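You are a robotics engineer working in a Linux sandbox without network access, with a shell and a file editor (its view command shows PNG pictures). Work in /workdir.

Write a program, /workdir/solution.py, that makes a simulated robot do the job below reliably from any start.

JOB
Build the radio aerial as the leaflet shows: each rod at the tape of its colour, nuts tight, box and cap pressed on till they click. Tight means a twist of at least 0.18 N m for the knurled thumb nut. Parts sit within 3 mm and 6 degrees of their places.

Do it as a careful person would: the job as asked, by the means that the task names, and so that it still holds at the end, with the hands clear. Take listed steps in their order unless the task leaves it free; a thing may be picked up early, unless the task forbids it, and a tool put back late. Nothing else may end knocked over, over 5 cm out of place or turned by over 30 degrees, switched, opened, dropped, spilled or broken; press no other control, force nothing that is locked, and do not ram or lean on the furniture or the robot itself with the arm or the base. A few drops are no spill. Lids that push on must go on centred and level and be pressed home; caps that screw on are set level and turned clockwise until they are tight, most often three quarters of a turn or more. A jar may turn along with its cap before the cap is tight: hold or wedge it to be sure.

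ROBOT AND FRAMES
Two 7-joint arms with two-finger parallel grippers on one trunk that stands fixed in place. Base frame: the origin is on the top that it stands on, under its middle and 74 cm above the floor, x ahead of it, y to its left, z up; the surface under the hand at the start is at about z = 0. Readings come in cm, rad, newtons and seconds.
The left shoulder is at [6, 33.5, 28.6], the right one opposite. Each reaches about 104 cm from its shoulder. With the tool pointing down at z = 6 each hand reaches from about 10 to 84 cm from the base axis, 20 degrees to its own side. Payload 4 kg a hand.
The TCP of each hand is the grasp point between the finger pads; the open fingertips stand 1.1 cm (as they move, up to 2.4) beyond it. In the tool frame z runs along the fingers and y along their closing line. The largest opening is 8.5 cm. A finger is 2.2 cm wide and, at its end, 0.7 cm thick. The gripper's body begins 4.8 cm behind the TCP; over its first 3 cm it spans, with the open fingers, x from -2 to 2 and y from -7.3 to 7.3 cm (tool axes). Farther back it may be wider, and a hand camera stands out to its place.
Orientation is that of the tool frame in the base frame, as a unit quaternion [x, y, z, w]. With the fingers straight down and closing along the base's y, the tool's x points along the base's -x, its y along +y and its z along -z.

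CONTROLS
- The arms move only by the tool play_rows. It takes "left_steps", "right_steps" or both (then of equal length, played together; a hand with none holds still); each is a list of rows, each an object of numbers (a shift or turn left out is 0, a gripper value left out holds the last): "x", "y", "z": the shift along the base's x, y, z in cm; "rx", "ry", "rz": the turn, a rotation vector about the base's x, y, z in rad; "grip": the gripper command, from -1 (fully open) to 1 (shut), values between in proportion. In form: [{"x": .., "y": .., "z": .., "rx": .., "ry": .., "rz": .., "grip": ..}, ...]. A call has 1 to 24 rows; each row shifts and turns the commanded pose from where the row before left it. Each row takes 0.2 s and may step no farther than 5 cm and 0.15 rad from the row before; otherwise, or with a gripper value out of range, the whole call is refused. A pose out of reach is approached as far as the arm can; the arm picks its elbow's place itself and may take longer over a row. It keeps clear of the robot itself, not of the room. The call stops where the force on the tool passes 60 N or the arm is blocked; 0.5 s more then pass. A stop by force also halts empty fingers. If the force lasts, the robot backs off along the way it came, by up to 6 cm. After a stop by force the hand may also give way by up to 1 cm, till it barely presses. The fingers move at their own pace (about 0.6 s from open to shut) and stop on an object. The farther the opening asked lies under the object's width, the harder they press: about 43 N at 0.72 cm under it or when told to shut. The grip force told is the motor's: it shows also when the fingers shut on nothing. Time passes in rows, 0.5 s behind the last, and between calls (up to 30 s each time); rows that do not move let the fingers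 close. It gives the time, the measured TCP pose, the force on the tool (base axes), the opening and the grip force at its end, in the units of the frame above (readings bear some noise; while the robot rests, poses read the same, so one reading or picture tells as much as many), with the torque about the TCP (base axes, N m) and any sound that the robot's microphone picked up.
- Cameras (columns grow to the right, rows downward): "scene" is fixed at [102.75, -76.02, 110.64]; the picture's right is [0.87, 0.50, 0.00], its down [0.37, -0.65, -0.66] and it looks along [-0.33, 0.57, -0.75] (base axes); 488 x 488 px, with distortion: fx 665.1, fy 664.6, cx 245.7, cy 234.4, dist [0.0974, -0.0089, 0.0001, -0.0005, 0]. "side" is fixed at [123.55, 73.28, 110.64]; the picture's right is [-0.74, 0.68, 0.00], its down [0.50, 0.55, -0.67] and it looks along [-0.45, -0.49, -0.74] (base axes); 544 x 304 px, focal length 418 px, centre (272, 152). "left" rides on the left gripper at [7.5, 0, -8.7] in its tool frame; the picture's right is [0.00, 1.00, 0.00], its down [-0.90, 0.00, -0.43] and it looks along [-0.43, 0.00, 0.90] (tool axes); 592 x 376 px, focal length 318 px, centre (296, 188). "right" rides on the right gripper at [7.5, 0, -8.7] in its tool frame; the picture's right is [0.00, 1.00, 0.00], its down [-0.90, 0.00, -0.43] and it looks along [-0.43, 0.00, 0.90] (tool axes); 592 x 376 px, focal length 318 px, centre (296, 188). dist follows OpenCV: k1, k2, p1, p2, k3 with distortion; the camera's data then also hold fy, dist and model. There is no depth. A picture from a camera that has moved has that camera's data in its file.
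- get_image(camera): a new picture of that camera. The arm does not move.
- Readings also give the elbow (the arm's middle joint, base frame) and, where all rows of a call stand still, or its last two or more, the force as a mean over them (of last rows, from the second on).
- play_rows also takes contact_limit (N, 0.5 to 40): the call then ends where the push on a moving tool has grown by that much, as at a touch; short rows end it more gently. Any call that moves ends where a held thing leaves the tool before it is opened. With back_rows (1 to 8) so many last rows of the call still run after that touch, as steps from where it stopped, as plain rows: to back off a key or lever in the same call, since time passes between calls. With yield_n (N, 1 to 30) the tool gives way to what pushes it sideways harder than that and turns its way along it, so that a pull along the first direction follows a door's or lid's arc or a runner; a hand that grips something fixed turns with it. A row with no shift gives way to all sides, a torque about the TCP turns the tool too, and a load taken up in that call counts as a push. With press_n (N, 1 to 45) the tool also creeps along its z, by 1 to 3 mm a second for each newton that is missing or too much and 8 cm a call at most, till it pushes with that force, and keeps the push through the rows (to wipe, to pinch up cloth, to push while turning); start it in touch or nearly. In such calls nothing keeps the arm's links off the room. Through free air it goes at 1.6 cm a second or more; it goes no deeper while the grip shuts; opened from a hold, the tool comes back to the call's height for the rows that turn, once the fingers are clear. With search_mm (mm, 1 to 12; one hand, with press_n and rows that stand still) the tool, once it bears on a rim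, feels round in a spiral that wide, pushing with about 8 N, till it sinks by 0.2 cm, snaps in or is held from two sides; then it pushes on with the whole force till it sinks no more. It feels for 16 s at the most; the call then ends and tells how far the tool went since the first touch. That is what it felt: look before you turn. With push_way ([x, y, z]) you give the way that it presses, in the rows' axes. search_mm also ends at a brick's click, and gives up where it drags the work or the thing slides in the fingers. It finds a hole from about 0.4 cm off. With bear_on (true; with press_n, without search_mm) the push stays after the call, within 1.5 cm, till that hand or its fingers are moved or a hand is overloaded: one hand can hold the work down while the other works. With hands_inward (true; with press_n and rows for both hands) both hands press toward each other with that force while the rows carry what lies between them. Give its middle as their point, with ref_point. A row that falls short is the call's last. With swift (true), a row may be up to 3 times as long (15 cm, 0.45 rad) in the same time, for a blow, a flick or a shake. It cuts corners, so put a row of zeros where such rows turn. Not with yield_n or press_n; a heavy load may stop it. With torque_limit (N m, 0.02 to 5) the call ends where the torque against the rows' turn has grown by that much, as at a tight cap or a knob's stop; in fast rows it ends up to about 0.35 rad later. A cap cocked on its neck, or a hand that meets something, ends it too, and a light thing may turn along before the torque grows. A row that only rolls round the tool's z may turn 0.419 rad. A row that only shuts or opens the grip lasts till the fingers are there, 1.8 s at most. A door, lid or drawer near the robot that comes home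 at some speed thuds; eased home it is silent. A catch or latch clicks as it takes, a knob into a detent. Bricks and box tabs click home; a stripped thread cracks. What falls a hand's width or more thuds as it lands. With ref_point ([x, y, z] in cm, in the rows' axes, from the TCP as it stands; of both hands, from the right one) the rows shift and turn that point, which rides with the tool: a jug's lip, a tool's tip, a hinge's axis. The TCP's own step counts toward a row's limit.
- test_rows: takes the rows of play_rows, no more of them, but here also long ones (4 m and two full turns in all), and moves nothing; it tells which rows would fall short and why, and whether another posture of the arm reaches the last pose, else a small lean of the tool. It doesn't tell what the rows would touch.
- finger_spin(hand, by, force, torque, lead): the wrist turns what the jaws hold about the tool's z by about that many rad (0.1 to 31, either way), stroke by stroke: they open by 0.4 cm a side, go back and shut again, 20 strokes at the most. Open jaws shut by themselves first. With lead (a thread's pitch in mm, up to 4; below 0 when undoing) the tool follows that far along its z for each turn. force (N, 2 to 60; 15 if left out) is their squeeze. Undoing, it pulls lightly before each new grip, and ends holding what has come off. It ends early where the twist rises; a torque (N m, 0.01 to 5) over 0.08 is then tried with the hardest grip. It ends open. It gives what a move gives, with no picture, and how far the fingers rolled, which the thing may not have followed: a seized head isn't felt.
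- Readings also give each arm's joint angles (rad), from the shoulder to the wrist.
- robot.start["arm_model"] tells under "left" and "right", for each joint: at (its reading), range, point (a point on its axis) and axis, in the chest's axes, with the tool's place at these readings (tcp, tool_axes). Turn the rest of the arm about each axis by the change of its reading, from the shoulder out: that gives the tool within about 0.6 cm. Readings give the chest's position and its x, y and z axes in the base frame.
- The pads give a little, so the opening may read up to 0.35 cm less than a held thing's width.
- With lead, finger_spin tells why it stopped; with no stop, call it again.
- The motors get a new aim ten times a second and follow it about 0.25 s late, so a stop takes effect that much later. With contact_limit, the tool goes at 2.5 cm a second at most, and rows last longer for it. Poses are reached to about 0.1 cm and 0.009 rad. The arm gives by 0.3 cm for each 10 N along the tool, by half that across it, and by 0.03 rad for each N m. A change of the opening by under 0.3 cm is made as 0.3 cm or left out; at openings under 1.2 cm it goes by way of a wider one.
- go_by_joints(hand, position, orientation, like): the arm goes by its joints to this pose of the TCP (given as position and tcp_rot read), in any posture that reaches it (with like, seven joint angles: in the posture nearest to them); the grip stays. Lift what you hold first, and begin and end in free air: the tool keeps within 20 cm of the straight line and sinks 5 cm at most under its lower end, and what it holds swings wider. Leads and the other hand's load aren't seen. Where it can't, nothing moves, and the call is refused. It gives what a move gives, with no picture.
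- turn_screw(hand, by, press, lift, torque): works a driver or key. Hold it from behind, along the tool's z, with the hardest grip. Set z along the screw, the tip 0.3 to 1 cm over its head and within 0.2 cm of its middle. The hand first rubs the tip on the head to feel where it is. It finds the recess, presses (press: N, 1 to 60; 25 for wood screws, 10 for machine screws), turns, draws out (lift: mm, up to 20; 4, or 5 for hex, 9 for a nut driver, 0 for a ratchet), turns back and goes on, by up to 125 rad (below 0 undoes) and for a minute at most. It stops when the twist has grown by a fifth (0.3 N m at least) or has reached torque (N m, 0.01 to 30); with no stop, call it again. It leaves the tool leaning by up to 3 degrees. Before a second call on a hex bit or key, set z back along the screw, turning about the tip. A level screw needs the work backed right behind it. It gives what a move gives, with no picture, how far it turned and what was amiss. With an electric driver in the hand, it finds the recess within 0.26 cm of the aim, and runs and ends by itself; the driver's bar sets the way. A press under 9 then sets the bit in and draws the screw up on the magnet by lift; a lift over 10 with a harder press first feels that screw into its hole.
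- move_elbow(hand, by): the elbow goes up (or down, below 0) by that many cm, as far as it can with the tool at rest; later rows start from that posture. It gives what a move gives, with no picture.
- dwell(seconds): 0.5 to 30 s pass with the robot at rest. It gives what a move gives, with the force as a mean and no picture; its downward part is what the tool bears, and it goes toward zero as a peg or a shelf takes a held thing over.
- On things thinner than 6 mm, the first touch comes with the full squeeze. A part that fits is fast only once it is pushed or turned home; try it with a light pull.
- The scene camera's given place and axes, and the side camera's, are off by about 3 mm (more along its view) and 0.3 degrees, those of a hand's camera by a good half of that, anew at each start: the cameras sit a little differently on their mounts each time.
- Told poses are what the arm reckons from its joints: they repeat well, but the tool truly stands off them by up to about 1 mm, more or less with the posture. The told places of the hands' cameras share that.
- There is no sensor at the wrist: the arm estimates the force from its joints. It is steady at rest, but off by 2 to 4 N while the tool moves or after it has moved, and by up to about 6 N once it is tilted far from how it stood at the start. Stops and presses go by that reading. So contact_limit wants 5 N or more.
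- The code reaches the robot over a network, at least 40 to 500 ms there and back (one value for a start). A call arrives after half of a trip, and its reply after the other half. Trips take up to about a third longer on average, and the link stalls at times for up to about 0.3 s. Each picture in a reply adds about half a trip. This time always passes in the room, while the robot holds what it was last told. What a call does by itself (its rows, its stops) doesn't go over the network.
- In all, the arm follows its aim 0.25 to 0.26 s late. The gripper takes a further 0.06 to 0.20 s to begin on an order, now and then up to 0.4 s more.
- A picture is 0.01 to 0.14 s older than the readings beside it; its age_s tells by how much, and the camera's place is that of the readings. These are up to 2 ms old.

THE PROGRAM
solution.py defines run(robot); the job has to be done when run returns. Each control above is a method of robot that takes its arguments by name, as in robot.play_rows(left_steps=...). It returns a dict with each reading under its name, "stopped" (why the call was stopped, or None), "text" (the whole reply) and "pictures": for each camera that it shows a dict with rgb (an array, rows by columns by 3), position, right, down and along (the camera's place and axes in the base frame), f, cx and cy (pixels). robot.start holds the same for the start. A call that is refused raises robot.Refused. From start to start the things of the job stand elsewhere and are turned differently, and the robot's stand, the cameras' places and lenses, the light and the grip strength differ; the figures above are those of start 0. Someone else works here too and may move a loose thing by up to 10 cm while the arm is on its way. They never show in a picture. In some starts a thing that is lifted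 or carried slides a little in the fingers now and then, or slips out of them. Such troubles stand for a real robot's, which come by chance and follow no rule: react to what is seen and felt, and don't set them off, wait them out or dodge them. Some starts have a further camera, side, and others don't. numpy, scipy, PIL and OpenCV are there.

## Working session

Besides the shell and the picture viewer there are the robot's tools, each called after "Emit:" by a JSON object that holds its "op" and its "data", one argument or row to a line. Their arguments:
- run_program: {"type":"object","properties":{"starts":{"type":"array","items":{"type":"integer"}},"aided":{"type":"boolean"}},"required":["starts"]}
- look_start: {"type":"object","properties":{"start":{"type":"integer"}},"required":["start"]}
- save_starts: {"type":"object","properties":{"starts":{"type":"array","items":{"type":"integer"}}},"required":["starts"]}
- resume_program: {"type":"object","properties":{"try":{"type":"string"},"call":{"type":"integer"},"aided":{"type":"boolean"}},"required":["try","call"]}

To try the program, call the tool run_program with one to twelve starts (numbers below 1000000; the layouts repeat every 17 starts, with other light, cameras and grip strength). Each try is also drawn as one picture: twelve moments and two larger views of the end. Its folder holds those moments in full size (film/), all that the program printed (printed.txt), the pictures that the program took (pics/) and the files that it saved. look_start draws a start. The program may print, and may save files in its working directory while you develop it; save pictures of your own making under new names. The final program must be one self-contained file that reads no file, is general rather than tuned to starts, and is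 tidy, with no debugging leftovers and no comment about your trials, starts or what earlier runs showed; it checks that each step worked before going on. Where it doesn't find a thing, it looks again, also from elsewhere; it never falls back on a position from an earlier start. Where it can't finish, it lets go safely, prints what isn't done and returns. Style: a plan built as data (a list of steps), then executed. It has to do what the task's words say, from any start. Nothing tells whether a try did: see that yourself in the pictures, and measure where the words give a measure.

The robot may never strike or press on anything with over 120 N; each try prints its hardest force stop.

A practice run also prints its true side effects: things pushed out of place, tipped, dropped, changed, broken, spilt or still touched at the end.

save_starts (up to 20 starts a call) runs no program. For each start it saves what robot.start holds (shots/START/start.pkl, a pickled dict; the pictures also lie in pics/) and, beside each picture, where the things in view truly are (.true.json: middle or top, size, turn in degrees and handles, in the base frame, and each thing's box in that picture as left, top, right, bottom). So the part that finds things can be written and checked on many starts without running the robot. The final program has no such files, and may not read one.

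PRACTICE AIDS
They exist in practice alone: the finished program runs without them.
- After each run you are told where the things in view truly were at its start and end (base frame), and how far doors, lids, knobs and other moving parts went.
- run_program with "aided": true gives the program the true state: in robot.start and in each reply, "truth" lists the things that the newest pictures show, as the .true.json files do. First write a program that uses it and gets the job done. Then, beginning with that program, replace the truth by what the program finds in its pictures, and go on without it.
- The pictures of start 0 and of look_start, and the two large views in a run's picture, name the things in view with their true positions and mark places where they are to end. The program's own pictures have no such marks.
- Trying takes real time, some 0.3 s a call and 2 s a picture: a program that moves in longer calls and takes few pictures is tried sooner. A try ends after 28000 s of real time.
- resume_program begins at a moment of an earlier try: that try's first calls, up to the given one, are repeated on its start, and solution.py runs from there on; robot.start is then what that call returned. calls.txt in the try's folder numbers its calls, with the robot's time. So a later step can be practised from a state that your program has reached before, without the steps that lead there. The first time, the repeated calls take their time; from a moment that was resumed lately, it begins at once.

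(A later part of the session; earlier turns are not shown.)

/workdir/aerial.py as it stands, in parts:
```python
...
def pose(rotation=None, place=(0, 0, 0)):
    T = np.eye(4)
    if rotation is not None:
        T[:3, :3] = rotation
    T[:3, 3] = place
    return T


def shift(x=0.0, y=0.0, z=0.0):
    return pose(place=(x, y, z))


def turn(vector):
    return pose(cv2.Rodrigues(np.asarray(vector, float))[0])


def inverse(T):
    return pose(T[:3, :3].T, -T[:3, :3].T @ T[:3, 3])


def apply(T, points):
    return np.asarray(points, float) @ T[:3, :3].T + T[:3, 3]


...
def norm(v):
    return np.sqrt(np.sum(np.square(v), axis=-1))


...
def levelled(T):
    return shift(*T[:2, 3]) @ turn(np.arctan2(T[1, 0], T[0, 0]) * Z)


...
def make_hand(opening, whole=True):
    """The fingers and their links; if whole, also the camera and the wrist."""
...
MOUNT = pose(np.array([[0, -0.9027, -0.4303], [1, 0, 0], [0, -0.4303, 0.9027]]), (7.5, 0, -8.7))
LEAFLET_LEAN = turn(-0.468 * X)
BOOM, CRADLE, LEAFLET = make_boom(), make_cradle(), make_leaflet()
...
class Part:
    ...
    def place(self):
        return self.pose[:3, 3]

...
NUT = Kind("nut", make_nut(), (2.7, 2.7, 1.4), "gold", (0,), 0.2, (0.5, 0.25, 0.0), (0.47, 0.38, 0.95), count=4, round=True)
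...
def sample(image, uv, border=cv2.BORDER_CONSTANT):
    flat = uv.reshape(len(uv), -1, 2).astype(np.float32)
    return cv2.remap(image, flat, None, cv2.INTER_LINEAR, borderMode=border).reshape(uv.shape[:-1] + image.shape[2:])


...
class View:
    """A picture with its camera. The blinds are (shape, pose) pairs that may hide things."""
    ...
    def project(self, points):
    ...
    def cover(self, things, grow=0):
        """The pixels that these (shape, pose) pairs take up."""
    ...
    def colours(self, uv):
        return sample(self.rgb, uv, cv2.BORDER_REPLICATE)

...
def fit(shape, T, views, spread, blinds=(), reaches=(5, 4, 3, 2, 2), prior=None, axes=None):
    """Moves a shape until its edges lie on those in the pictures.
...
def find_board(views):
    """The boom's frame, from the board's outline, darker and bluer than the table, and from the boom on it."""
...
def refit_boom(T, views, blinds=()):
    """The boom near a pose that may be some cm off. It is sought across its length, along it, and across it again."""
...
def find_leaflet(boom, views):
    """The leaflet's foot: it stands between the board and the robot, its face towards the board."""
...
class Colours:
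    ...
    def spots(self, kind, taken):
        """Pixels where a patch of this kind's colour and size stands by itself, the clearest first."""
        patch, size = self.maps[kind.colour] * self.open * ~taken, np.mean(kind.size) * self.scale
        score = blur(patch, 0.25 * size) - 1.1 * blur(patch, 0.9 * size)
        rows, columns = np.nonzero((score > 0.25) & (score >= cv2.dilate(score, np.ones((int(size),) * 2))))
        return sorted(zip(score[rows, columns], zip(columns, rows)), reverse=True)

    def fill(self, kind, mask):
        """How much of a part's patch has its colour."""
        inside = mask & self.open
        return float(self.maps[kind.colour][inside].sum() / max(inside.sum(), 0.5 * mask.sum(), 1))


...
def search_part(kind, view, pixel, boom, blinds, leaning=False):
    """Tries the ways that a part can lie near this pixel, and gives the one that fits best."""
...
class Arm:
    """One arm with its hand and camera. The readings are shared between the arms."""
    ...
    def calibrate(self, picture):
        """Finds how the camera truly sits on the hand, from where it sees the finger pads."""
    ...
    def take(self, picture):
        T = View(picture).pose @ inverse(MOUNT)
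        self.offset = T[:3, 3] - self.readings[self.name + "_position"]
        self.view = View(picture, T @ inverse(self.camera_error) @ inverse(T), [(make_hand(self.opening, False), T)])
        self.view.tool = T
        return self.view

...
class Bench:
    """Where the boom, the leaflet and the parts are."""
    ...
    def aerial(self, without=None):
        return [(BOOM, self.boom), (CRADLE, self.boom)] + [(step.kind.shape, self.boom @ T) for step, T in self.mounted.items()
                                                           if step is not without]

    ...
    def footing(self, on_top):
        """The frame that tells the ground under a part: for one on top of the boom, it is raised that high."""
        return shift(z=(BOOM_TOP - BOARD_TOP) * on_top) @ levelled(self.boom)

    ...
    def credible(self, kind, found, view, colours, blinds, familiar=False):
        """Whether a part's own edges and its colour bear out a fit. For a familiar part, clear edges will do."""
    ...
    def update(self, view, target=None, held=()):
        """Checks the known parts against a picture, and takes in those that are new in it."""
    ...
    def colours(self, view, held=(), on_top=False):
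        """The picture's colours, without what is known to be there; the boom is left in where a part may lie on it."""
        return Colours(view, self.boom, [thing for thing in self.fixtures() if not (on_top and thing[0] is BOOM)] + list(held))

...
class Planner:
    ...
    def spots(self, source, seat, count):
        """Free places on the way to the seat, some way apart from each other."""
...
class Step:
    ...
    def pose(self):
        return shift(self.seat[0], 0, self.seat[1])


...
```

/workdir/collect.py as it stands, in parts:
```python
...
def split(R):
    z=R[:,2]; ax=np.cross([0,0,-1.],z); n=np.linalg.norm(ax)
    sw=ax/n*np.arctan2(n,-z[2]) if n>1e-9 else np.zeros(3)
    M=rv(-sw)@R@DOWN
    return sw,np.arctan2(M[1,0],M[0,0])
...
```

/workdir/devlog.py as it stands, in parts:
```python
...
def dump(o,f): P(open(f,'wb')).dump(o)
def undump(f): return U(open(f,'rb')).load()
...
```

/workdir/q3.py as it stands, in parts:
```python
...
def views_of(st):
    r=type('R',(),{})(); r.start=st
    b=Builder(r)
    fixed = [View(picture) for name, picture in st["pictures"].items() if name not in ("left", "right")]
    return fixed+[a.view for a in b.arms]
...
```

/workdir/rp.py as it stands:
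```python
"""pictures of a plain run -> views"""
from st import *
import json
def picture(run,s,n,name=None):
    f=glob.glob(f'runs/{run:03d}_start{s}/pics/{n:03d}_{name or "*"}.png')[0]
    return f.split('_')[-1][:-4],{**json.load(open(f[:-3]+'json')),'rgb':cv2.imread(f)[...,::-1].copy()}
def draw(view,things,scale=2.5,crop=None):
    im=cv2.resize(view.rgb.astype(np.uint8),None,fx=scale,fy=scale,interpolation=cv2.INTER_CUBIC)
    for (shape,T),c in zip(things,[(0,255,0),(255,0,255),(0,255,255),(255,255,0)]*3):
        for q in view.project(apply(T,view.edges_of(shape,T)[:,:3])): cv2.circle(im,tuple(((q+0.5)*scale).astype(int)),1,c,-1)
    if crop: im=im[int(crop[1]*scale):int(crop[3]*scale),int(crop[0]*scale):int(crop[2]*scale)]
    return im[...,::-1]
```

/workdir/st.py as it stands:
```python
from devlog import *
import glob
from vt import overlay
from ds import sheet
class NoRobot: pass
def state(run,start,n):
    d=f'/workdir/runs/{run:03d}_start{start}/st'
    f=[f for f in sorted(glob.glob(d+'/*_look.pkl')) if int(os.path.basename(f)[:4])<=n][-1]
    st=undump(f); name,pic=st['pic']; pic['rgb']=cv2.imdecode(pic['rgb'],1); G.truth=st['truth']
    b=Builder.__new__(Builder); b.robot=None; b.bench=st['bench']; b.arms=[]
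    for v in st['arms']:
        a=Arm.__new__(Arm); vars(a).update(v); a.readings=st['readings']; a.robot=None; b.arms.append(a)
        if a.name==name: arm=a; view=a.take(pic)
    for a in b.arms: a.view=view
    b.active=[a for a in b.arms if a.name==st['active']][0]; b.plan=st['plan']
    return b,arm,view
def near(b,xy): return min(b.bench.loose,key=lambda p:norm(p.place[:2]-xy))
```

View /workdir/view/a.png

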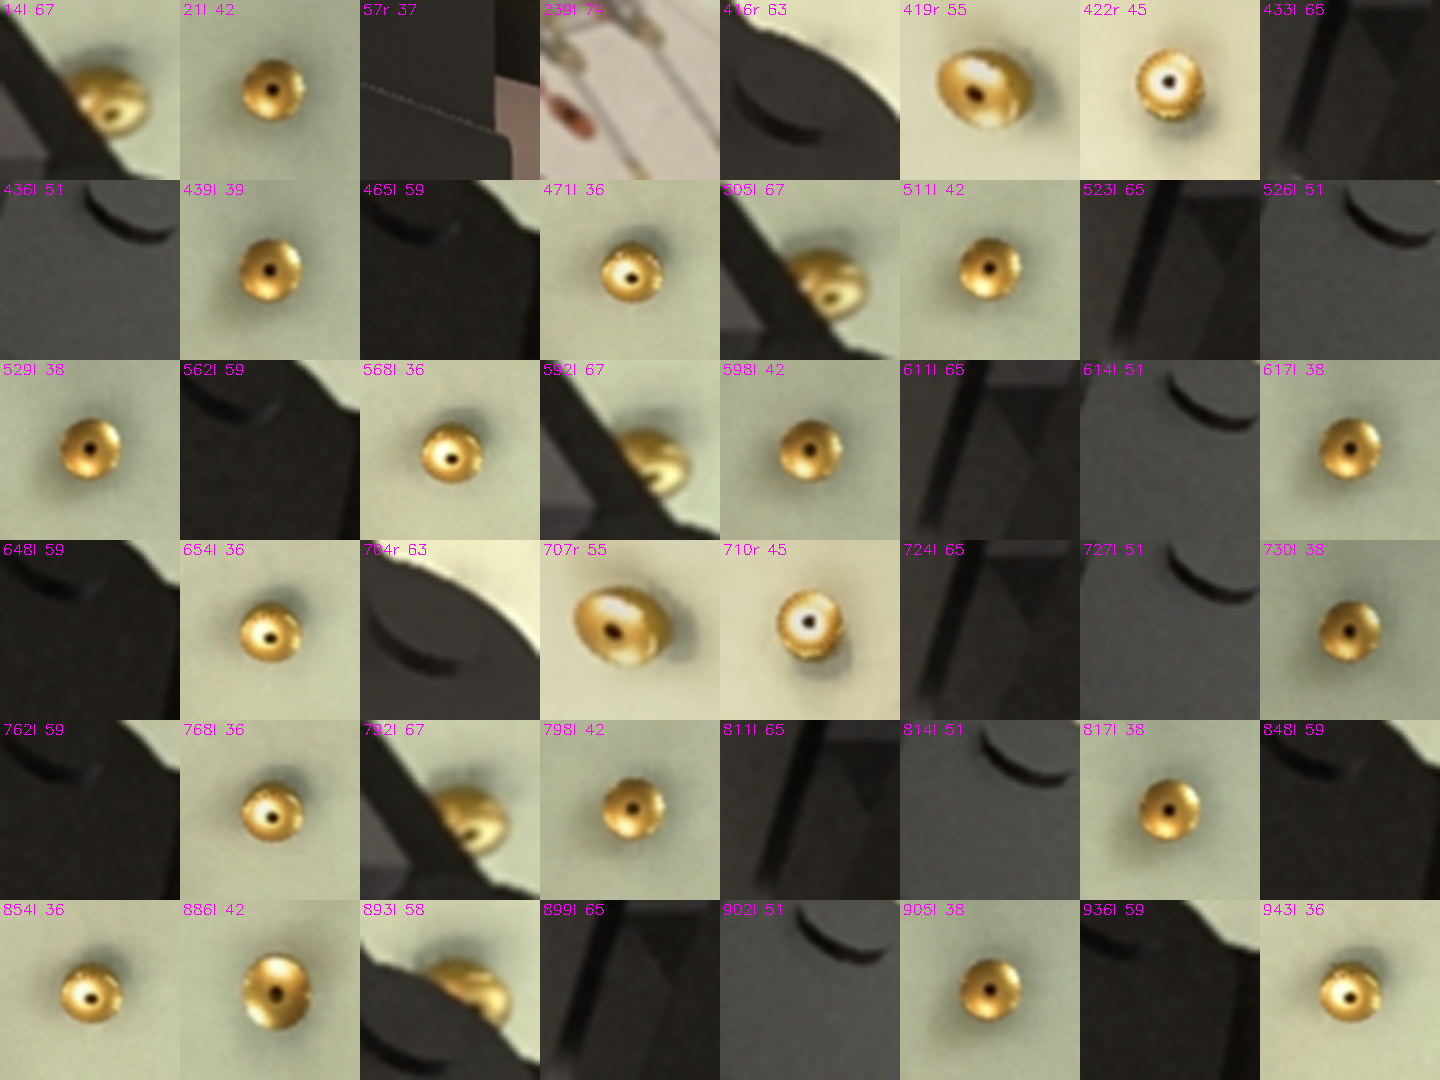

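```bash
cd /workdir; cat > q7.py <<'E'
from rp import *
def vw(n,run=37,s=81):
    name,pic=picture(run,s,n); T=View(pic).pose@inverse(MOUNT)
    v=View(pic,blinds=[(make_hand(8.5,False),T)]); v.tool=T; return v
boom=shift(58,8)@turn(np.pi/2*Z)
fx=[View(picture(37,81,0,'scene')[1])]
sv=[vw(n) for n in (11,14,17,21)] if 0 else []
ns=sorted(int(os.path.basename(f).split('_')[0]) for f in glob.glob('runs/037_start81/pics/*_left.png'))[1:6]; print(ns)
sv=[vw(n) for n in ns]
lf=find_leaflet(boom,fx+sv); print(lf[:3,3],np.degrees(np.arctan2(lf[1,0],lf[0,0])))
b=Bench(boom,lf); P=np.array([26.3,-23.7,0.7]); ims=[]
for n in (21,439,471,422):
    v=vw(n); c=b.colours(v); uv=v.project(P); i=tuple(uv.round().astype(int)[::-1])
    print(n,uv,'open',c.open[i],'free',c.free[i],[(round(s,2),p) for s,p in c.spots(NUT,np.zeros_like(c.open))])
    f=search_part(NUT,v,uv,b.footing(False),b.aerial()); print(f.pose[:3,3],f.share,c.fill(NUT,v.cover([(NUT.shape,f.pose)])),b.credible(NUT,f,v,c,b.aerial()))
    ims.append(np.hstack([v.rgb[...,::-1],np.dstack([c.open*90,c.maps['gold']*255,c.free*90])]))
cv2.imwrite('view/a.png',np.vstack(ims[:3]))
E
python3 q7.py
```

```text
[10, 14, 17, 21, 24]
[36.787 12.526  0.074] 95.54122500397179
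21 [293.454 148.229] open True free True [(np.float32(0.69), (np.int64(294), np.int64(148)))]
[ 26.241 -23.784   0.7  ] 0.8176061192489947 0.8211795532900984 True
439 [313.794 152.014] open True free True [(np.float32(0.7), (np.int64(313), np.int64(153))), (np.float32(0.63), (np.int64(38), np.int64(51)))]
[ 26.199 -23.7     0.7  ] 0.7861263355066443 0.8341904584099264 True
471 [289.411 220.081] open True free True [(np.float32(0.55), (np.int64(293), np.int64(222)))]
[ 26.307 -23.773   0.7  ] 0.7974386770473276 0.7089647610329505 True
422 [246.964  61.33 ] open True free True [(np.float32(0.44), (np.int64(250), np.int64(66))), (np.float32(0.42), (np.int64(557), np.int64(75)))]
[ 26.326 -23.588   0.7  ] 0.807566961329151 0.5184918258552836 True[ WARN:0@3.875] global loadsave.cpp:1063 imwrite_ Unsupported depth image for selected encoder is fallbacked to CV_8U.
```

View /workdir/view/a.png

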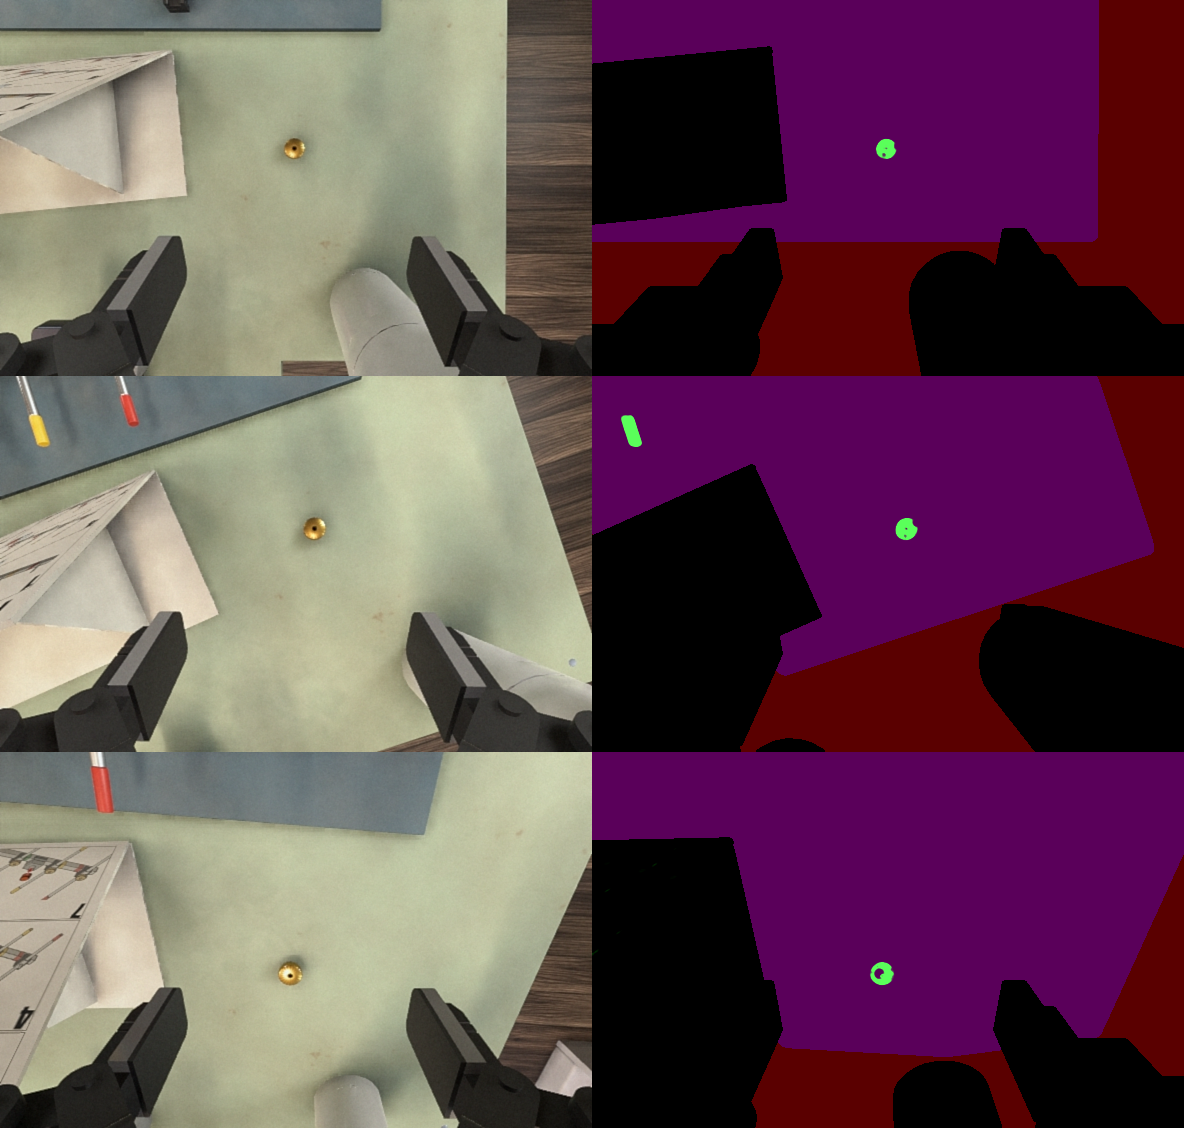

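```bash
cd /workdir; ls runs/037_start81/pics | grep png | sort -n | head -16 | tr '\n' ' '; cat > q8.py <<'E'
from rp import *
def pics(run,s):
    return sorted((int(os.path.basename(f).split('_')[0]),f.split('_')[-1][:-4]) for f in glob.glob(f'runs/{run:03d}_start{s}/pics/*.png'))
def arms_of(run,s):
    out={}
    for name in('left','right'):
        a=Arm.__new__(Arm); a.name=name; a.readings={name+'_gripper_width':8.52,name+'_position':np.zeros(3)}; a.camera_error=np.eye(4)
        a.calibrate(picture(run,s,0,name)[1]); out[name]=a
    return out
def views(run,s,which,arms):
    return [arms[name].take(picture(run,s,n,name)[1]) if name in arms else View(picture(run,s,n,name)[1]) for n,name in which]
def yaw(T): return round(np.degrees(np.arctan2(T[1,0],T[0,0])),1)
if __name__=='__main__':
    run,s=37,81; ps=pics(run,s); arms=arms_of(run,s); print({k:a.camera_error[:3,3] for k,a in arms.items()})
    v0=views(run,s,[p for p in ps if p[0]==0],arms); boom=find_board(v0); lf=find_leaflet(boom,v0); print(boom[:3,3],yaw(boom),lf[:3,3],yaw(lf))
    rest=[p for p in ps if p[0]>0]; k=sum(p[1] in('scene','side') for p in rest[:2]); print(rest[:k+5])
    v=views(run,s,rest[:k+5],arms); boom=levelled(refit_boom(boom,v[k:],[(CRADLE,boom)]).pose); lf=find_leaflet(boom,v); print(boom[:3,3],yaw(boom),lf[:3,3],yaw(lf))
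    b=Bench(boom,lf)
    for x in v[k:]:
        b.update(x); print([(KN[id(p.kind)],p.place.round(1).tolist()) for p in b.loose if p.kind is NUT])
E
python3 q8.py
```

```text
000_left.png 000_right.png 000_scene.png 000_side.png 006_scene.png 007_side.png 010_left.png 014_left.png 017_left.png 021_left.png 024_left.png 029_right.png 034_right.png 042_right.png 052_right.png 057_right.png {'left': array([ 0.032,  0.022, -0.024]), 'right': array([-0.006,  0.039,  0.084])}
[57.874  8.03   0.058] 89.9 [ 41.895 -14.47    0.135] 89.9
[(6, 'scene'), (7, 'side'), (10, 'left'), (14, 'left'), (17, 'left'), (21, 'left'), (24, 'left')]
[57.882  7.895  0.   ] 90.1 [ 41.69  -14.497   0.181] 90.1
[]
[('nut', [56.0, -22.2, 1.6])]
[('nut', [56.0, -22.0, 1.6]), ('nut', [68.4, -25.5, 1.6]), ('nut', [61.9, -26.9, 1.6])]
[('nut', [56.0, -22.0, 1.6]), ('nut', [68.4, -25.5, 1.6]), ('nut', [61.9, -26.9, 1.6])]
[('nut', [68.4, -25.5, 1.6]), ('nut', [62.0, -26.9, 1.6]), ('nut', [56.1, -22.1, 1.6])]
```

```bash
cd /workdir; cat > lf0.py <<'E'
"""collects views + truth for the leaflet finder"""
from q8 import *
from q3 import views_of
def truth_of(st,d):
    tr=list(st.get('truth') or [])
    for j in glob.glob(d+'/pics/*.true.json'): tr+=json.load(open(j))['things']
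    g=lambda k:[t for t in tr if k in t['name']]
    return (g('boom') or [None])[0],(g('leaflet') or [None])[0]
def poses(tb,tl):
    boom=shift(*tb['centre'][:2])@turn(np.radians(tb['yaw'])*Z)
    lf=shift(*tl['centre'][:2])@turn(np.radians(tl['yaw'])*Z)@shift(y=-9.2)
    return boom,lf
if __name__=='__main__':
    lay={}
    for f in sorted(glob.glob('shots/*/start.pkl')):
        d=os.path.dirname(f); s=int(d.split('/')[-1]); tb,tl=truth_of({},d)
        if tb and tl: lay[s%17]=poses(tb,tl)
    pickle.dump(lay,open('lay.pkl','wb'))
    for k,(b,l) in sorted(lay.items()): L=inverse(b)@l; print(k,b[:2,3],yaw(b),L[:2,3].round(1),yaw(L))
E
python3 lf0.py; cat > lf1.py <<'E'
from lf0 import *
import multiprocessing as mp
lay=pickle.load(open('lay.pkl','rb'))
def cases():
    out=[('shot',int(f.split('/')[1]),f) for f in sorted(glob.glob('shots/*/start.pkl'))]
    seen={}
    for d in sorted(glob.glob('runs/*_start*')):
        run,s=int(d[5:8]),int(d.split('start')[1])
        if run>=26 and len(glob.glob(d+'/pics/000_*.png'))>=3 and len(glob.glob(d+'/pics/*.png'))>=9 and run not in(30,35): seen[s]=('run',s,run)
    return out+list(seen.values())
def load(c):
    if c[0]=='shot': return [views_of(pickle.load(open(c[2],'rb')))]
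    _,s,run=c; ps=pics(run,s); arms=arms_of(run,s); rest=[p for p in ps if p[0]>0]; k=sum(p[1] in('scene','side') for p in rest[:2])
    return [views(run,s,[p for p in ps if p[0]==0],arms),views(run,s,rest[:k+5],arms)]
def one(c):
    boom,true=lay[c[1]%17]; out=[]
    for v in load(c):
        t=time.process_time(); lf=find_leaflet(boom,v); E=inverse(true)@lf
        out.append(f'{c[:2]} n{len(v)} err {E[:2,3].round(1)} {yaw(E)} {time.process_time()-t:.1f}s'+(' BAD' if norm(E[:2,3])>1.5 or abs(yaw(E))>3 else ''))
    return '\n'.join(out)
if __name__=='__main__':
    with mp.Pool(2) as p:
        for r in p.imap(one,cases()): print(r,flush=True)
E
export OMP_NUM_THREADS=1 OPENBLAS_NUM_THREADS=1; time timeout 560 python3 lf1.py > lf1.out; grep -c . lf1.out; grep BAD lf1.out
```

```text
0 [58.  8.] 90.0 [ 7.4 17.7] -1.0
1 [53.7 -7.1] 45.0 [ 3.7 19.8] 1.0
2 [58. 18.] 90.0 [ 6.7 20.6] 2.0
3 [48.  3.] 90.0 [ 1.2 20.3] 0.0
4 [58.  8.] 90.0 [ 3.5 19.2] 2.0
7 [53.7 -7.1] 45.0 [-2.8 22.1] -10.0
8 [58. 18.] 90.0 [ 4.3 20.1] 5.0
9 [58. 18.] 90.0 [ 5.7 21. ] -8.0
10 [58.  8.] 90.0 [ 8.9 20.1] 1.0
11 [58.  8.] 90.0 [ 5.  18.4] 0.0
12 [53. 13.] 90.0 [ 9.9 20.1] -1.0
13 [58.  8.] 90.0 [ 5.4 21.2] 6.0
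14 [58. 18.] 90.0 [ 5.8 19.7] -2.0
15 [58.  8.] 90.0 [ 4.  21.5] 2.0
16 [58.  8.] 90.0 [ 6.7 20. ] -2.0
11multiprocessing.pool.RemoteTraceback: 
"""
Traceback (most recent call last):
  File "/workdir/lf1.py", line 16, in one
    boom,true=lay[c[1]%17]; out=[]
              ~~~^^^^^^^^^
KeyError: 5
"""

The above exception was the direct cause of the following exception:

Traceback (most recent call last):
  File "/workdir/lf1.py", line 23, in <module>
    for r in p.imap(one,cases()): print(r,flush=True)
             ~~~~~~^^^^^^^^^^^^^
KeyError: 5

real	0m13.769s
user	0m26.374s
sys	0m0.323s
```

```bash
cd /workdir; cat > lf0b.py <<'E'
from lf0 import *
lay=pickle.load(open('lay.pkl','rb'))
for k in (5,6):
    tb=tl=None
    for f in sorted(glob.glob('runs/*/st/*_look.pkl'),reverse=True):
        s=int(f.split('_start')[1].split('/')[0])
        if s%17==k and int(os.path.basename(f)[:4])<25:
            try: tr=undump(f)['truth']
            except Exception: continue
            tb=tb or next((t for t in tr if 'boom' in t['name']),None); tl=tl or next((t for t in tr if 'leaflet' in t['name']),None)
            if tb and tl: break
    print(k,tb,tl)
    if tb and tl: lay[k]=poses(tb,tl); L=inverse(lay[k][0])@lay[k][1]; print(L[:2,3],yaw(L))
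pickle.dump(lay,open('lay.pkl','wb'))
E
python3 lf0b.py; export OMP_NUM_THREADS=1 OPENBLAS_NUM_THREADS=1; time timeout 500 python3 lf1.py > lf1.out; grep -c . lf1.out; grep BAD lf1.out; tail -3 lf1.out
```

```text
5 {'name': 'aerial boom', 'centre': [48.0, 3.0, 5.3], 'size': [40.0, 2.0, 5.6], 'yaw': 90.0, 'tilt': 0, 'foot_top_z': [2.5, 8.1]} {'name': 'aerial leaflet', 'centre': [18.9, 5.3, 13.3], 'size': [42.0, 19.3, 26.5], 'yaw': 86.0, 'tilt': 0, 'foot_top_z': [0.0, 26.5]}
[ 1.658 19.922] -4.0
6 {'name': 'aerial boom', 'centre': [48.0, 8.0, 5.3], 'size': [40.0, 2.0, 5.6], 'yaw': 90.0, 'tilt': 0, 'foot_top_z': [2.5, 8.1]} {'name': 'aerial leaflet', 'centre': [17.4, 3.5, 13.3], 'size': [42.0, 19.3, 26.5], 'yaw': 89.0, 'tilt': 0, 'foot_top_z': [0.0, 26.5]}
[-4.661 21.401] -1.0
165
('shot', 1012) n4 err [-12.6  -6.8] 8.2 1.4s BAD
('shot', 1013) n4 err [-16.4  -3.8] -0.9 1.4s BAD
('shot', 1026) n4 err [-2.4 -5.3] 0.9 1.4s BAD
('shot', 1028) n4 err [ 3.3 -4.5] -4.9 1.4s BAD
('shot', 1042) n4 err [1.4 0.8] -0.7 1.5s BAD
('shot', 1045) n4 err [-12.2  -3.2] -5.0 1.5s BAD
('shot', 1051) n4 err [-16.7  -4.3] 1.8 1.5s BAD
('shot', 1055) n4 err [-0.5  1.9] 4.2 1.5s BAD
('shot', 1057) n4 err [-0.5  1.9] -0.3 1.5s BAD
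('shot', 13) n4 err [-2.7 -4.9] -6.2 1.5s BAD
('shot', 2) n4 err [1.1 1.1] 0.4 1.5s BAD
('shot', 9) n4 err [-12.3  -6.8] 8.2 1.5s BAD
('run', 50) n4 err [-13.2  -4.5] 2.4 1.5s BAD
('run', 56) n4 err [0.3 1.9] -0.5 1.5s BAD
('run', 59) n4 err [-1.7 -4. ] -5.1 1.5s BAD
('run', 61) n7 err [1.4 2.3] 8.8 2.5s BAD
('run', 70) n4 err [-20.3  -4. ] -2.0 1.5s BAD
('run', 71) n4 err [-0.1  2.8] 0.2 1.4s BAD
('run', 75) n4 err [-0.5  1.8] -0.6 1.5s BAD
('run', 76) n4 err [-19.3  -2.4] -4.9 1.5s BAD
('run', 77) n4 err [-23.1  -8.2] 7.9 1.5s BAD
('run', 78) n7 err [-0.6 -3.6] -1.1 2.5s BAD
('run', 1045) n4 err [-12.2  -3.1] -5.0 1.5s BAD
('run', 1051) n4 err [-16.7  -4.3] 1.8 1.5s BAD
('run', 81) n4 err [-22.1  -2.8] -5.8 1.5s BAD
('run', 84) n4 err [-1.8 -4.1] 1.8 1.6s BAD
('run', 93) n7 err [-0.  -0.1] -0.0 2.5s
('run', 97) n4 err [-0.1 -0.3] 0.8 1.5s
('run', 97) n7 err [-0.  0.] -0.2 2.5s
real	3m9.618s
user	6m5.818s
sys	0m3.544s
```

```bash
cd /workdir; cat > lf2.py <<'E'
from lf1 import *
def meas(f): return f'{f.length:.0f}*{f.share:.2f}={f.length*(f.share-0.15):.0f}'
ims=[]
for c,i in [(('shot',1012,'shots/1012/start.pkl'),0),(('shot',1026,'shots/1026/start.pkl'),0),(('shot',1055,'shots/1055/start.pkl'),0),(('run',81,37),0),(('run',61,28),1),(('run',78,31),1)]:
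    v=load(c)[i]; boom,true=lay[c[1]%17]; lf=find_leaflet(boom,v)
    F=lambda T: fit(LEAFLET,T@LEAFLET_LEAN,v,(2,2,0.05,0.003,0.003,0.05),axes=boom,reaches=(6,5,4,3))
    ft=F(true); print(c,'true',meas(ft),(inverse(true)@ft.pose)[:2,3].round(1),'found',meas(F(lf)))
    face=apply(true@LEAFLET_LEAN,np.stack(np.broadcast_arrays(np.linspace(20.9,-20.9,252)[None],0,np.linspace(29.6,0.1,178)[:,None]),-1))
    row=[]
    for x in v[:4]:
        im=sample(x.rgb,x.project(face)); row.append(im[...,::-1])
    x=v[0] if v[0].size[0]==488 else v[1]
    row.append(cv2.resize(draw(x,[(LEAFLET,true@LEAFLET_LEAN),(LEAFLET,lf@LEAFLET_LEAN)],1.0,(0,0,488,300)),(290,178)))
    ims.append(np.hstack(row))
cv2.imwrite('view/a.png',np.vstack(ims).astype(np.uint8))
E
python3 lf2.py
```

```text
('shot', 1012, 'shots/1012/start.pkl') true 1728*0.38=391 [-0.3 -0.3] found 1950*0.42=535
('shot', 1026, 'shots/1026/start.pkl') true 1000*0.43=279 [-0.2  0.6] found 1683*0.40=424
('shot', 1055, 'shots/1055/start.pkl') true 1098*0.36=227 [-0.2  0.5] found 1047*0.34=194
('run', 81, 37) true 1760*0.41=459 [0.3 0.2] found 2638*0.34=506
('run', 61, 28) true 1584*0.36=328 [0.2 0. ] found 1551*0.41=397
('run', 78, 31) true 1467*0.48=481 [ 0.6 -0.1] found 1543*0.46=486
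```

View /workdir/view/a.png

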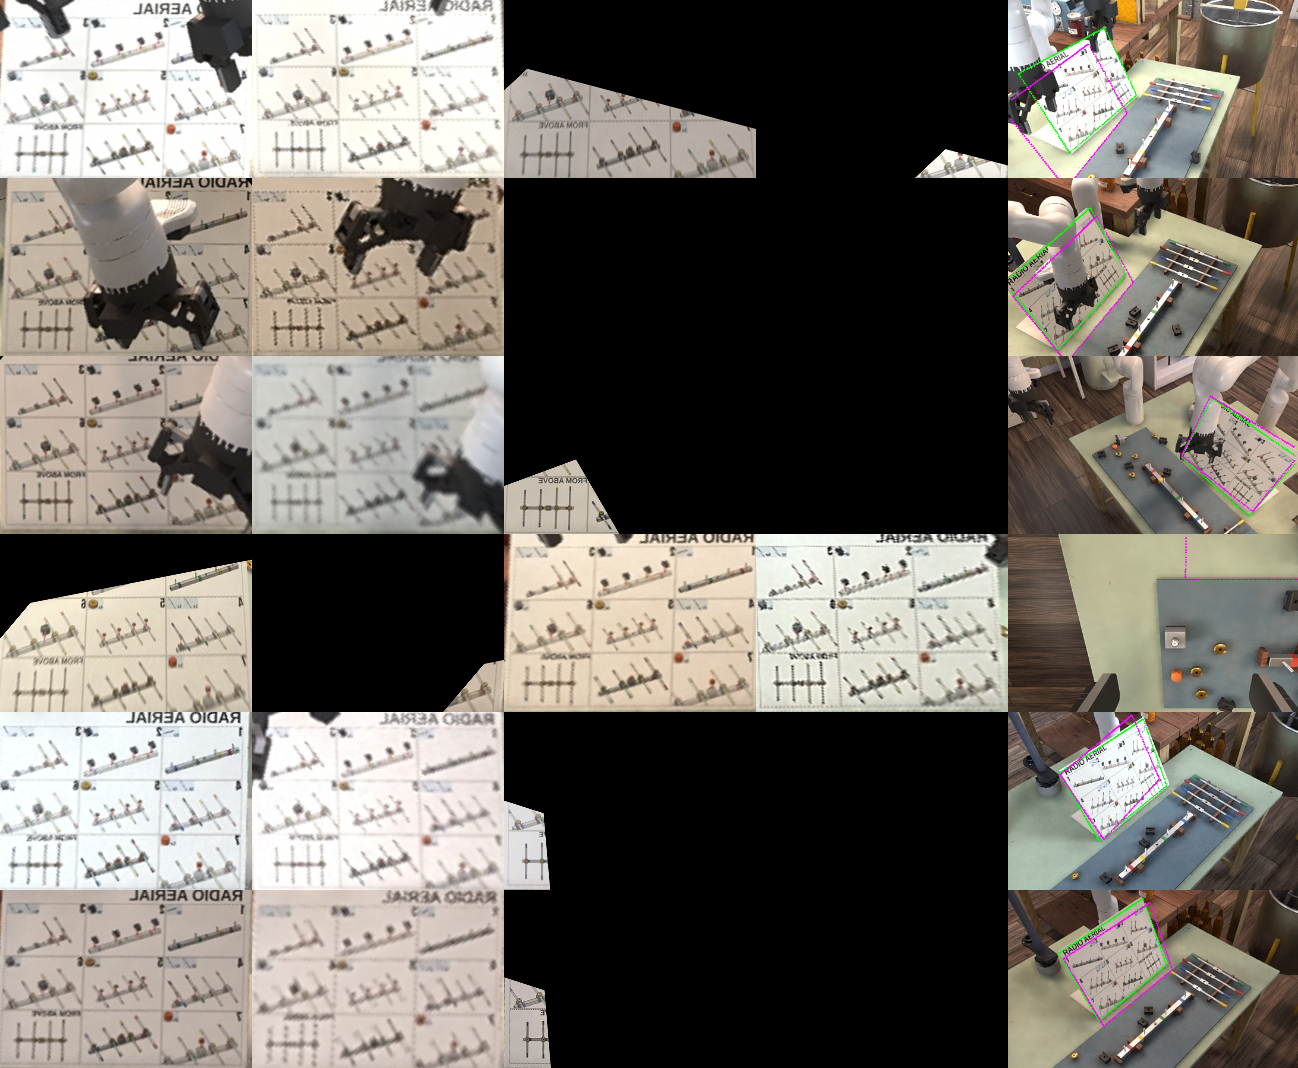

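```bash
cd /workdir; cat > lf3.py <<'E'
from lf1 import *
R=8
xs=np.arange(-24*R,24*R)/R+0.5/R; zs=(np.arange(-3*R,33*R)/R+0.5/R)[::-1]
P=np.stack(np.broadcast_arrays(xs[None],0,zs[:,None]),-1)
out={}
for off in (0,-0.45):
  for cam in('scene','side'):
    ims=[]
    for c in cases():
        if c[0]=='run':
            _,s,run=c; ps=[p for p in pics(run,s) if p[0]>0 and p[1]==cam][:1]
            for n,name in ps:
                v=View(picture(run,s,n,name)[1]); im=sample(v.rgb,v.project(apply(lay[s%17][1]@shift(y=off)@LEAFLET_LEAN,P)))
                ims.append(im/np.median(im[5*R:30*R,5*R:40*R].reshape(-1,3),0))
    out[off,cam]=np.median(ims,0); print(len(ims))
pickle.dump(out,open('lf3.pkl','wb'))
def show(im):
    im=np.clip(im*200,0,255).astype(np.uint8)[...,::-1].copy(); cv2.rectangle(im,(3*R,int(3.3*R)),(45*R,33*R),(255,0,255),1); return cv2.resize(im,None,fx=1.6,fy=1.6)
cv2.imwrite('view/a.png',np.vstack([np.hstack([show(out[o,c]) for c in('scene','side')]) for o in(0,-0.45)]))
E
python3 lf3.py
```

```text
41
41
41
41
```

View /workdir/view/a.png

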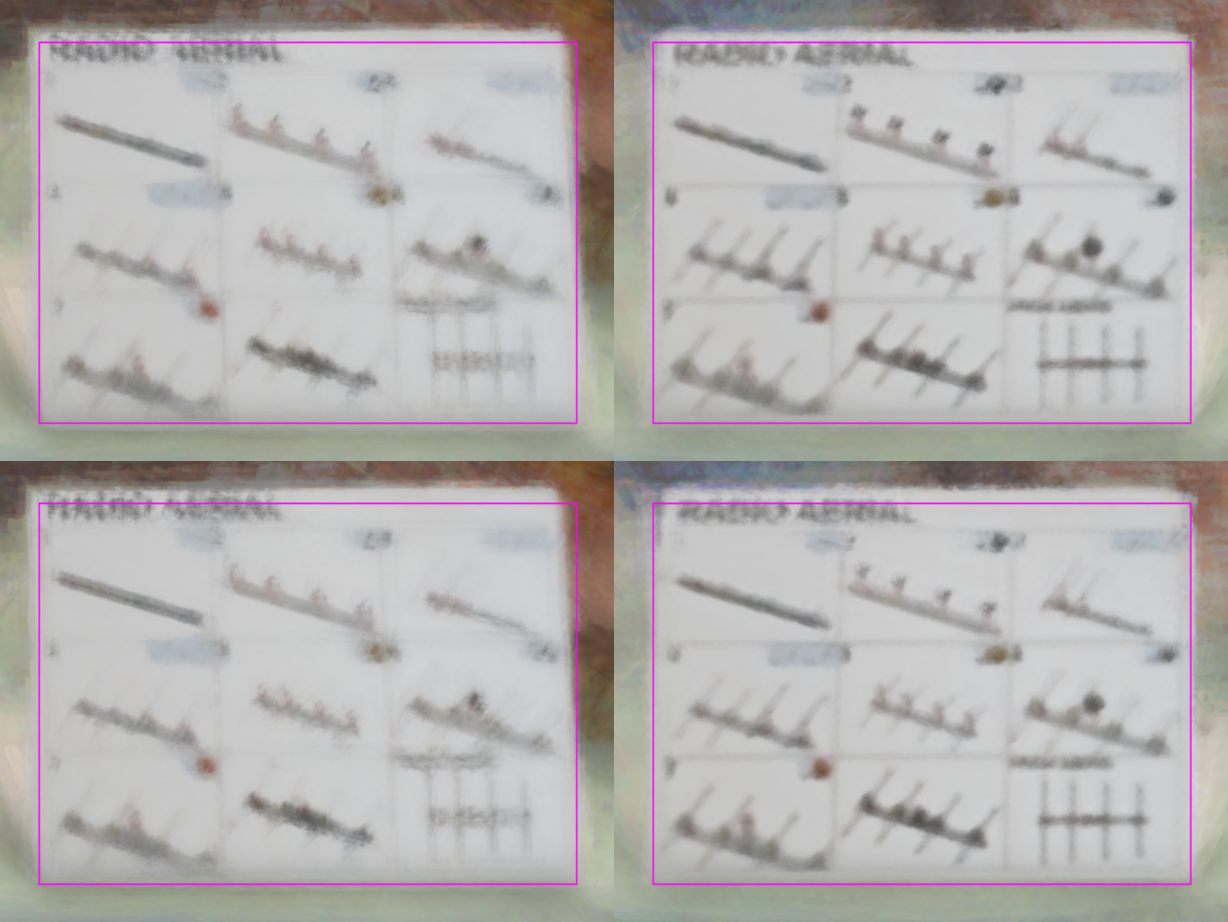

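```bash
cd /workdir; cat > lf4.py <<'E'
from lf1 import *
R=4
xs=np.arange(-20*R,20*R)/R+0.5/R; zs=(np.arange(1*R,27*R)/R+0.5/R)[::-1]
P=np.stack(np.broadcast_arrays(xs[None],0,zs[:,None]),-1)
data=[]
for c in cases():
    if c[0]=='run':
        _,s,run=c; vs=[View(picture(run,s,*[p for p in pics(run,s) if p[0]>0 and p[1]==cam][0])[1]) for cam in('scene','side')]
        data.append((s,vs))
def hp(v,T,P=P):
    l=np.log(sample(v.rgb,v.project(apply(T,P))).mean(-1)+12); d=cv2.GaussianBlur(l,(0,0),1.5)-cv2.GaussianBlur(l,(0,0),6); return np.clip(d,-0.2,0.2)
def score(off,lean):
    r=[]
    for s,vs in data:
        T=lay[s%17][1]@shift(y=off)@turn(-lean*X); a,b=(hp(v,T) for v in vs); r.append((a*b).sum()/np.sqrt((a*a).sum()*(b*b).sum()))
    return np.mean(r)
if __name__=='__main__':
  for lean in np.arange(0.3,0.48,0.025): print(round(lean,3),[round(score(o,lean),2) for o in np.arange(-0.6,1.3,0.3)])
E
python3 lf4.py
```

```text
0.3 [np.float32(0.19), np.float32(0.2), np.float32(0.22), np.float32(0.23), np.float32(0.24), np.float32(0.24), np.float32(0.24)]
0.325 [np.float32(0.2), np.float32(0.22), np.float32(0.23), np.float32(0.24), np.float32(0.25), np.float32(0.26), np.float32(0.27)]
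0.35 [np.float32(0.22), np.float32(0.24), np.float32(0.25), np.float32(0.27), np.float32(0.28), np.float32(0.29), np.float32(0.29)]
0.375 [np.float32(0.24), np.float32(0.26), np.float32(0.28), np.float32(0.29), np.float32(0.3), np.float32(0.31), np.float32(0.32)]
0.4 [np.float32(0.27), np.float32(0.29), np.float32(0.31), np.float32(0.32), np.float32(0.33), np.float32(0.33), np.float32(0.34)]
0.425 [np.float32(0.3), np.float32(0.32), np.float32(0.34), np.float32(0.35), np.float32(0.36), np.float32(0.36), np.float32(0.35)]
0.45 [np.float32(0.33), np.float32(0.35), np.float32(0.37), np.float32(0.38), np.float32(0.38), np.float32(0.37), np.float32(0.35)]
0.475 [np.float32(0.37), np.float32(0.39), np.float32(0.4), np.float32(0.39), np.float32(0.37), np.float32(0.34), np.float32(0.31)]
```

```bash
cd /workdir; cat > lf5.py <<'E'
from lf4 import *
print(np.arange(-2.1,0.7,0.3).round(1))
for lean in np.arange(0.45,0.66,0.025): print(round(lean,3),np.array([score(o,lean) for o in np.arange(-2.1,0.7,0.3)]).round(2))
E
python3 lf5.py
```

```text
[-2.1 -1.8 -1.5 -1.2 -0.9 -0.6 -0.3  0.   0.3  0.6]
0.45 [0.25 0.26 0.27 0.28 0.31 0.33 0.35 0.37 0.38 0.38]
0.475 [0.27 0.28 0.29 0.31 0.34 0.37 0.39 0.4  0.39 0.37]
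0.5 [0.29 0.3  0.33 0.36 0.4  0.41 0.41 0.39 0.36 0.33]
0.525 [0.32 0.35 0.38 0.41 0.42 0.41 0.39 0.36 0.32 0.29]
0.55 [0.37 0.4  0.41 0.41 0.4  0.38 0.35 0.31 0.29 0.26]
0.575 [0.4  0.41 0.4  0.39 0.36 0.34 0.31 0.28 0.26 0.24]
0.6 [0.4  0.39 0.37 0.35 0.33 0.3  0.28 0.26 0.24 0.22]
0.625 [0.38 0.36 0.34 0.32 0.3  0.27 0.25 0.24 0.22 0.21]
0.65 [0.35 0.33 0.31 0.29 0.27 0.25 0.23 0.22 0.2  0.19]
```

```bash
cd /workdir; cat > lf6.py <<'E'
from lf1 import *
R=8; LEAN=turn(-0.51*X)
xs=np.arange(-24*R,24*R)/R+0.5/R; zs=(np.arange(-3*R,33*R)/R+0.5/R)[::-1]
P=np.stack(np.broadcast_arrays(xs[None],0,zs[:,None]),-1)
ims={'scene':[],'side':[]}
for c in cases():
    if c[0]=='run':
        _,s,run=c
        for cam in ims:
            v=View(picture(run,s,*[p for p in pics(run,s) if p[0]>0 and p[1]==cam][0])[1]); im=sample(v.rgb,v.project(apply(lay[s%17][1]@shift(y=-0.55)@LEAN,P)))
            ims[cam].append((im/np.median(im[5*R:30*R,5*R:40*R].reshape(-1,3),0)).astype(np.float32))
def hp(im):
    l=np.log(im.mean(-1)+0.06); return np.clip(cv2.GaussianBlur(l,(0,0),2)-cv2.GaussianBlur(l,(0,0),10),-0.2,0.2)
al=ims['scene']+ims['side']; ref=np.median(al,0)
for it in range(3):
    sh=[]
    for im in al:
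        r=cv2.matchTemplate(hp(im),hp(ref)[4*R:32*R,4*R:44*R],cv2.TM_CCOEFF_NORMED); _,m,_,loc=cv2.minMaxLoc(r); sh.append((loc[0]-4*R,loc[1]-4*R,m))
    sh=np.array(sh); med=np.median(sh[:,:2],0); print(sh[:41].mean(0),sh[41:].mean(0),sh.std(0),sh[:,2].min())
    moved=[cv2.warpAffine(im,np.float32([[1,0,-(x-med[0])],[0,1,-(y-med[1])]]),im.shape[1::-1],borderMode=cv2.BORDER_REPLICATE) for im,(x,y,_) in zip(al,sh)]
    ref=np.median(moved,0)
pickle.dump(ref,open('lf6.pkl','wb'))
def show(im):
    im=np.clip(im*200,0,255).astype(np.uint8)[...,::-1].copy(); cv2.rectangle(im,(3*R,3*R),(45*R,33*R),(255,0,255),1); return cv2.resize(im,None,fx=1.6,fy=1.6)
cv2.imwrite('view/a.png',np.hstack([show(np.median(moved[:41],0)),show(np.median(moved[41:],0))]))
E
python3 lf6.py
```

```text
[ 0.22  -0.341  0.863] [0.22  0.463 0.845] [3.994 3.912 0.093] 0.28251582384109497
[ 0.244 -0.439  0.922] [0.22  0.463 0.899] [3.886 3.856 0.101] 0.2796078026294708
[ 0.244 -0.463  0.922] [0.244 0.439 0.898] [3.912 3.875 0.101] 0.28032439947128296
```

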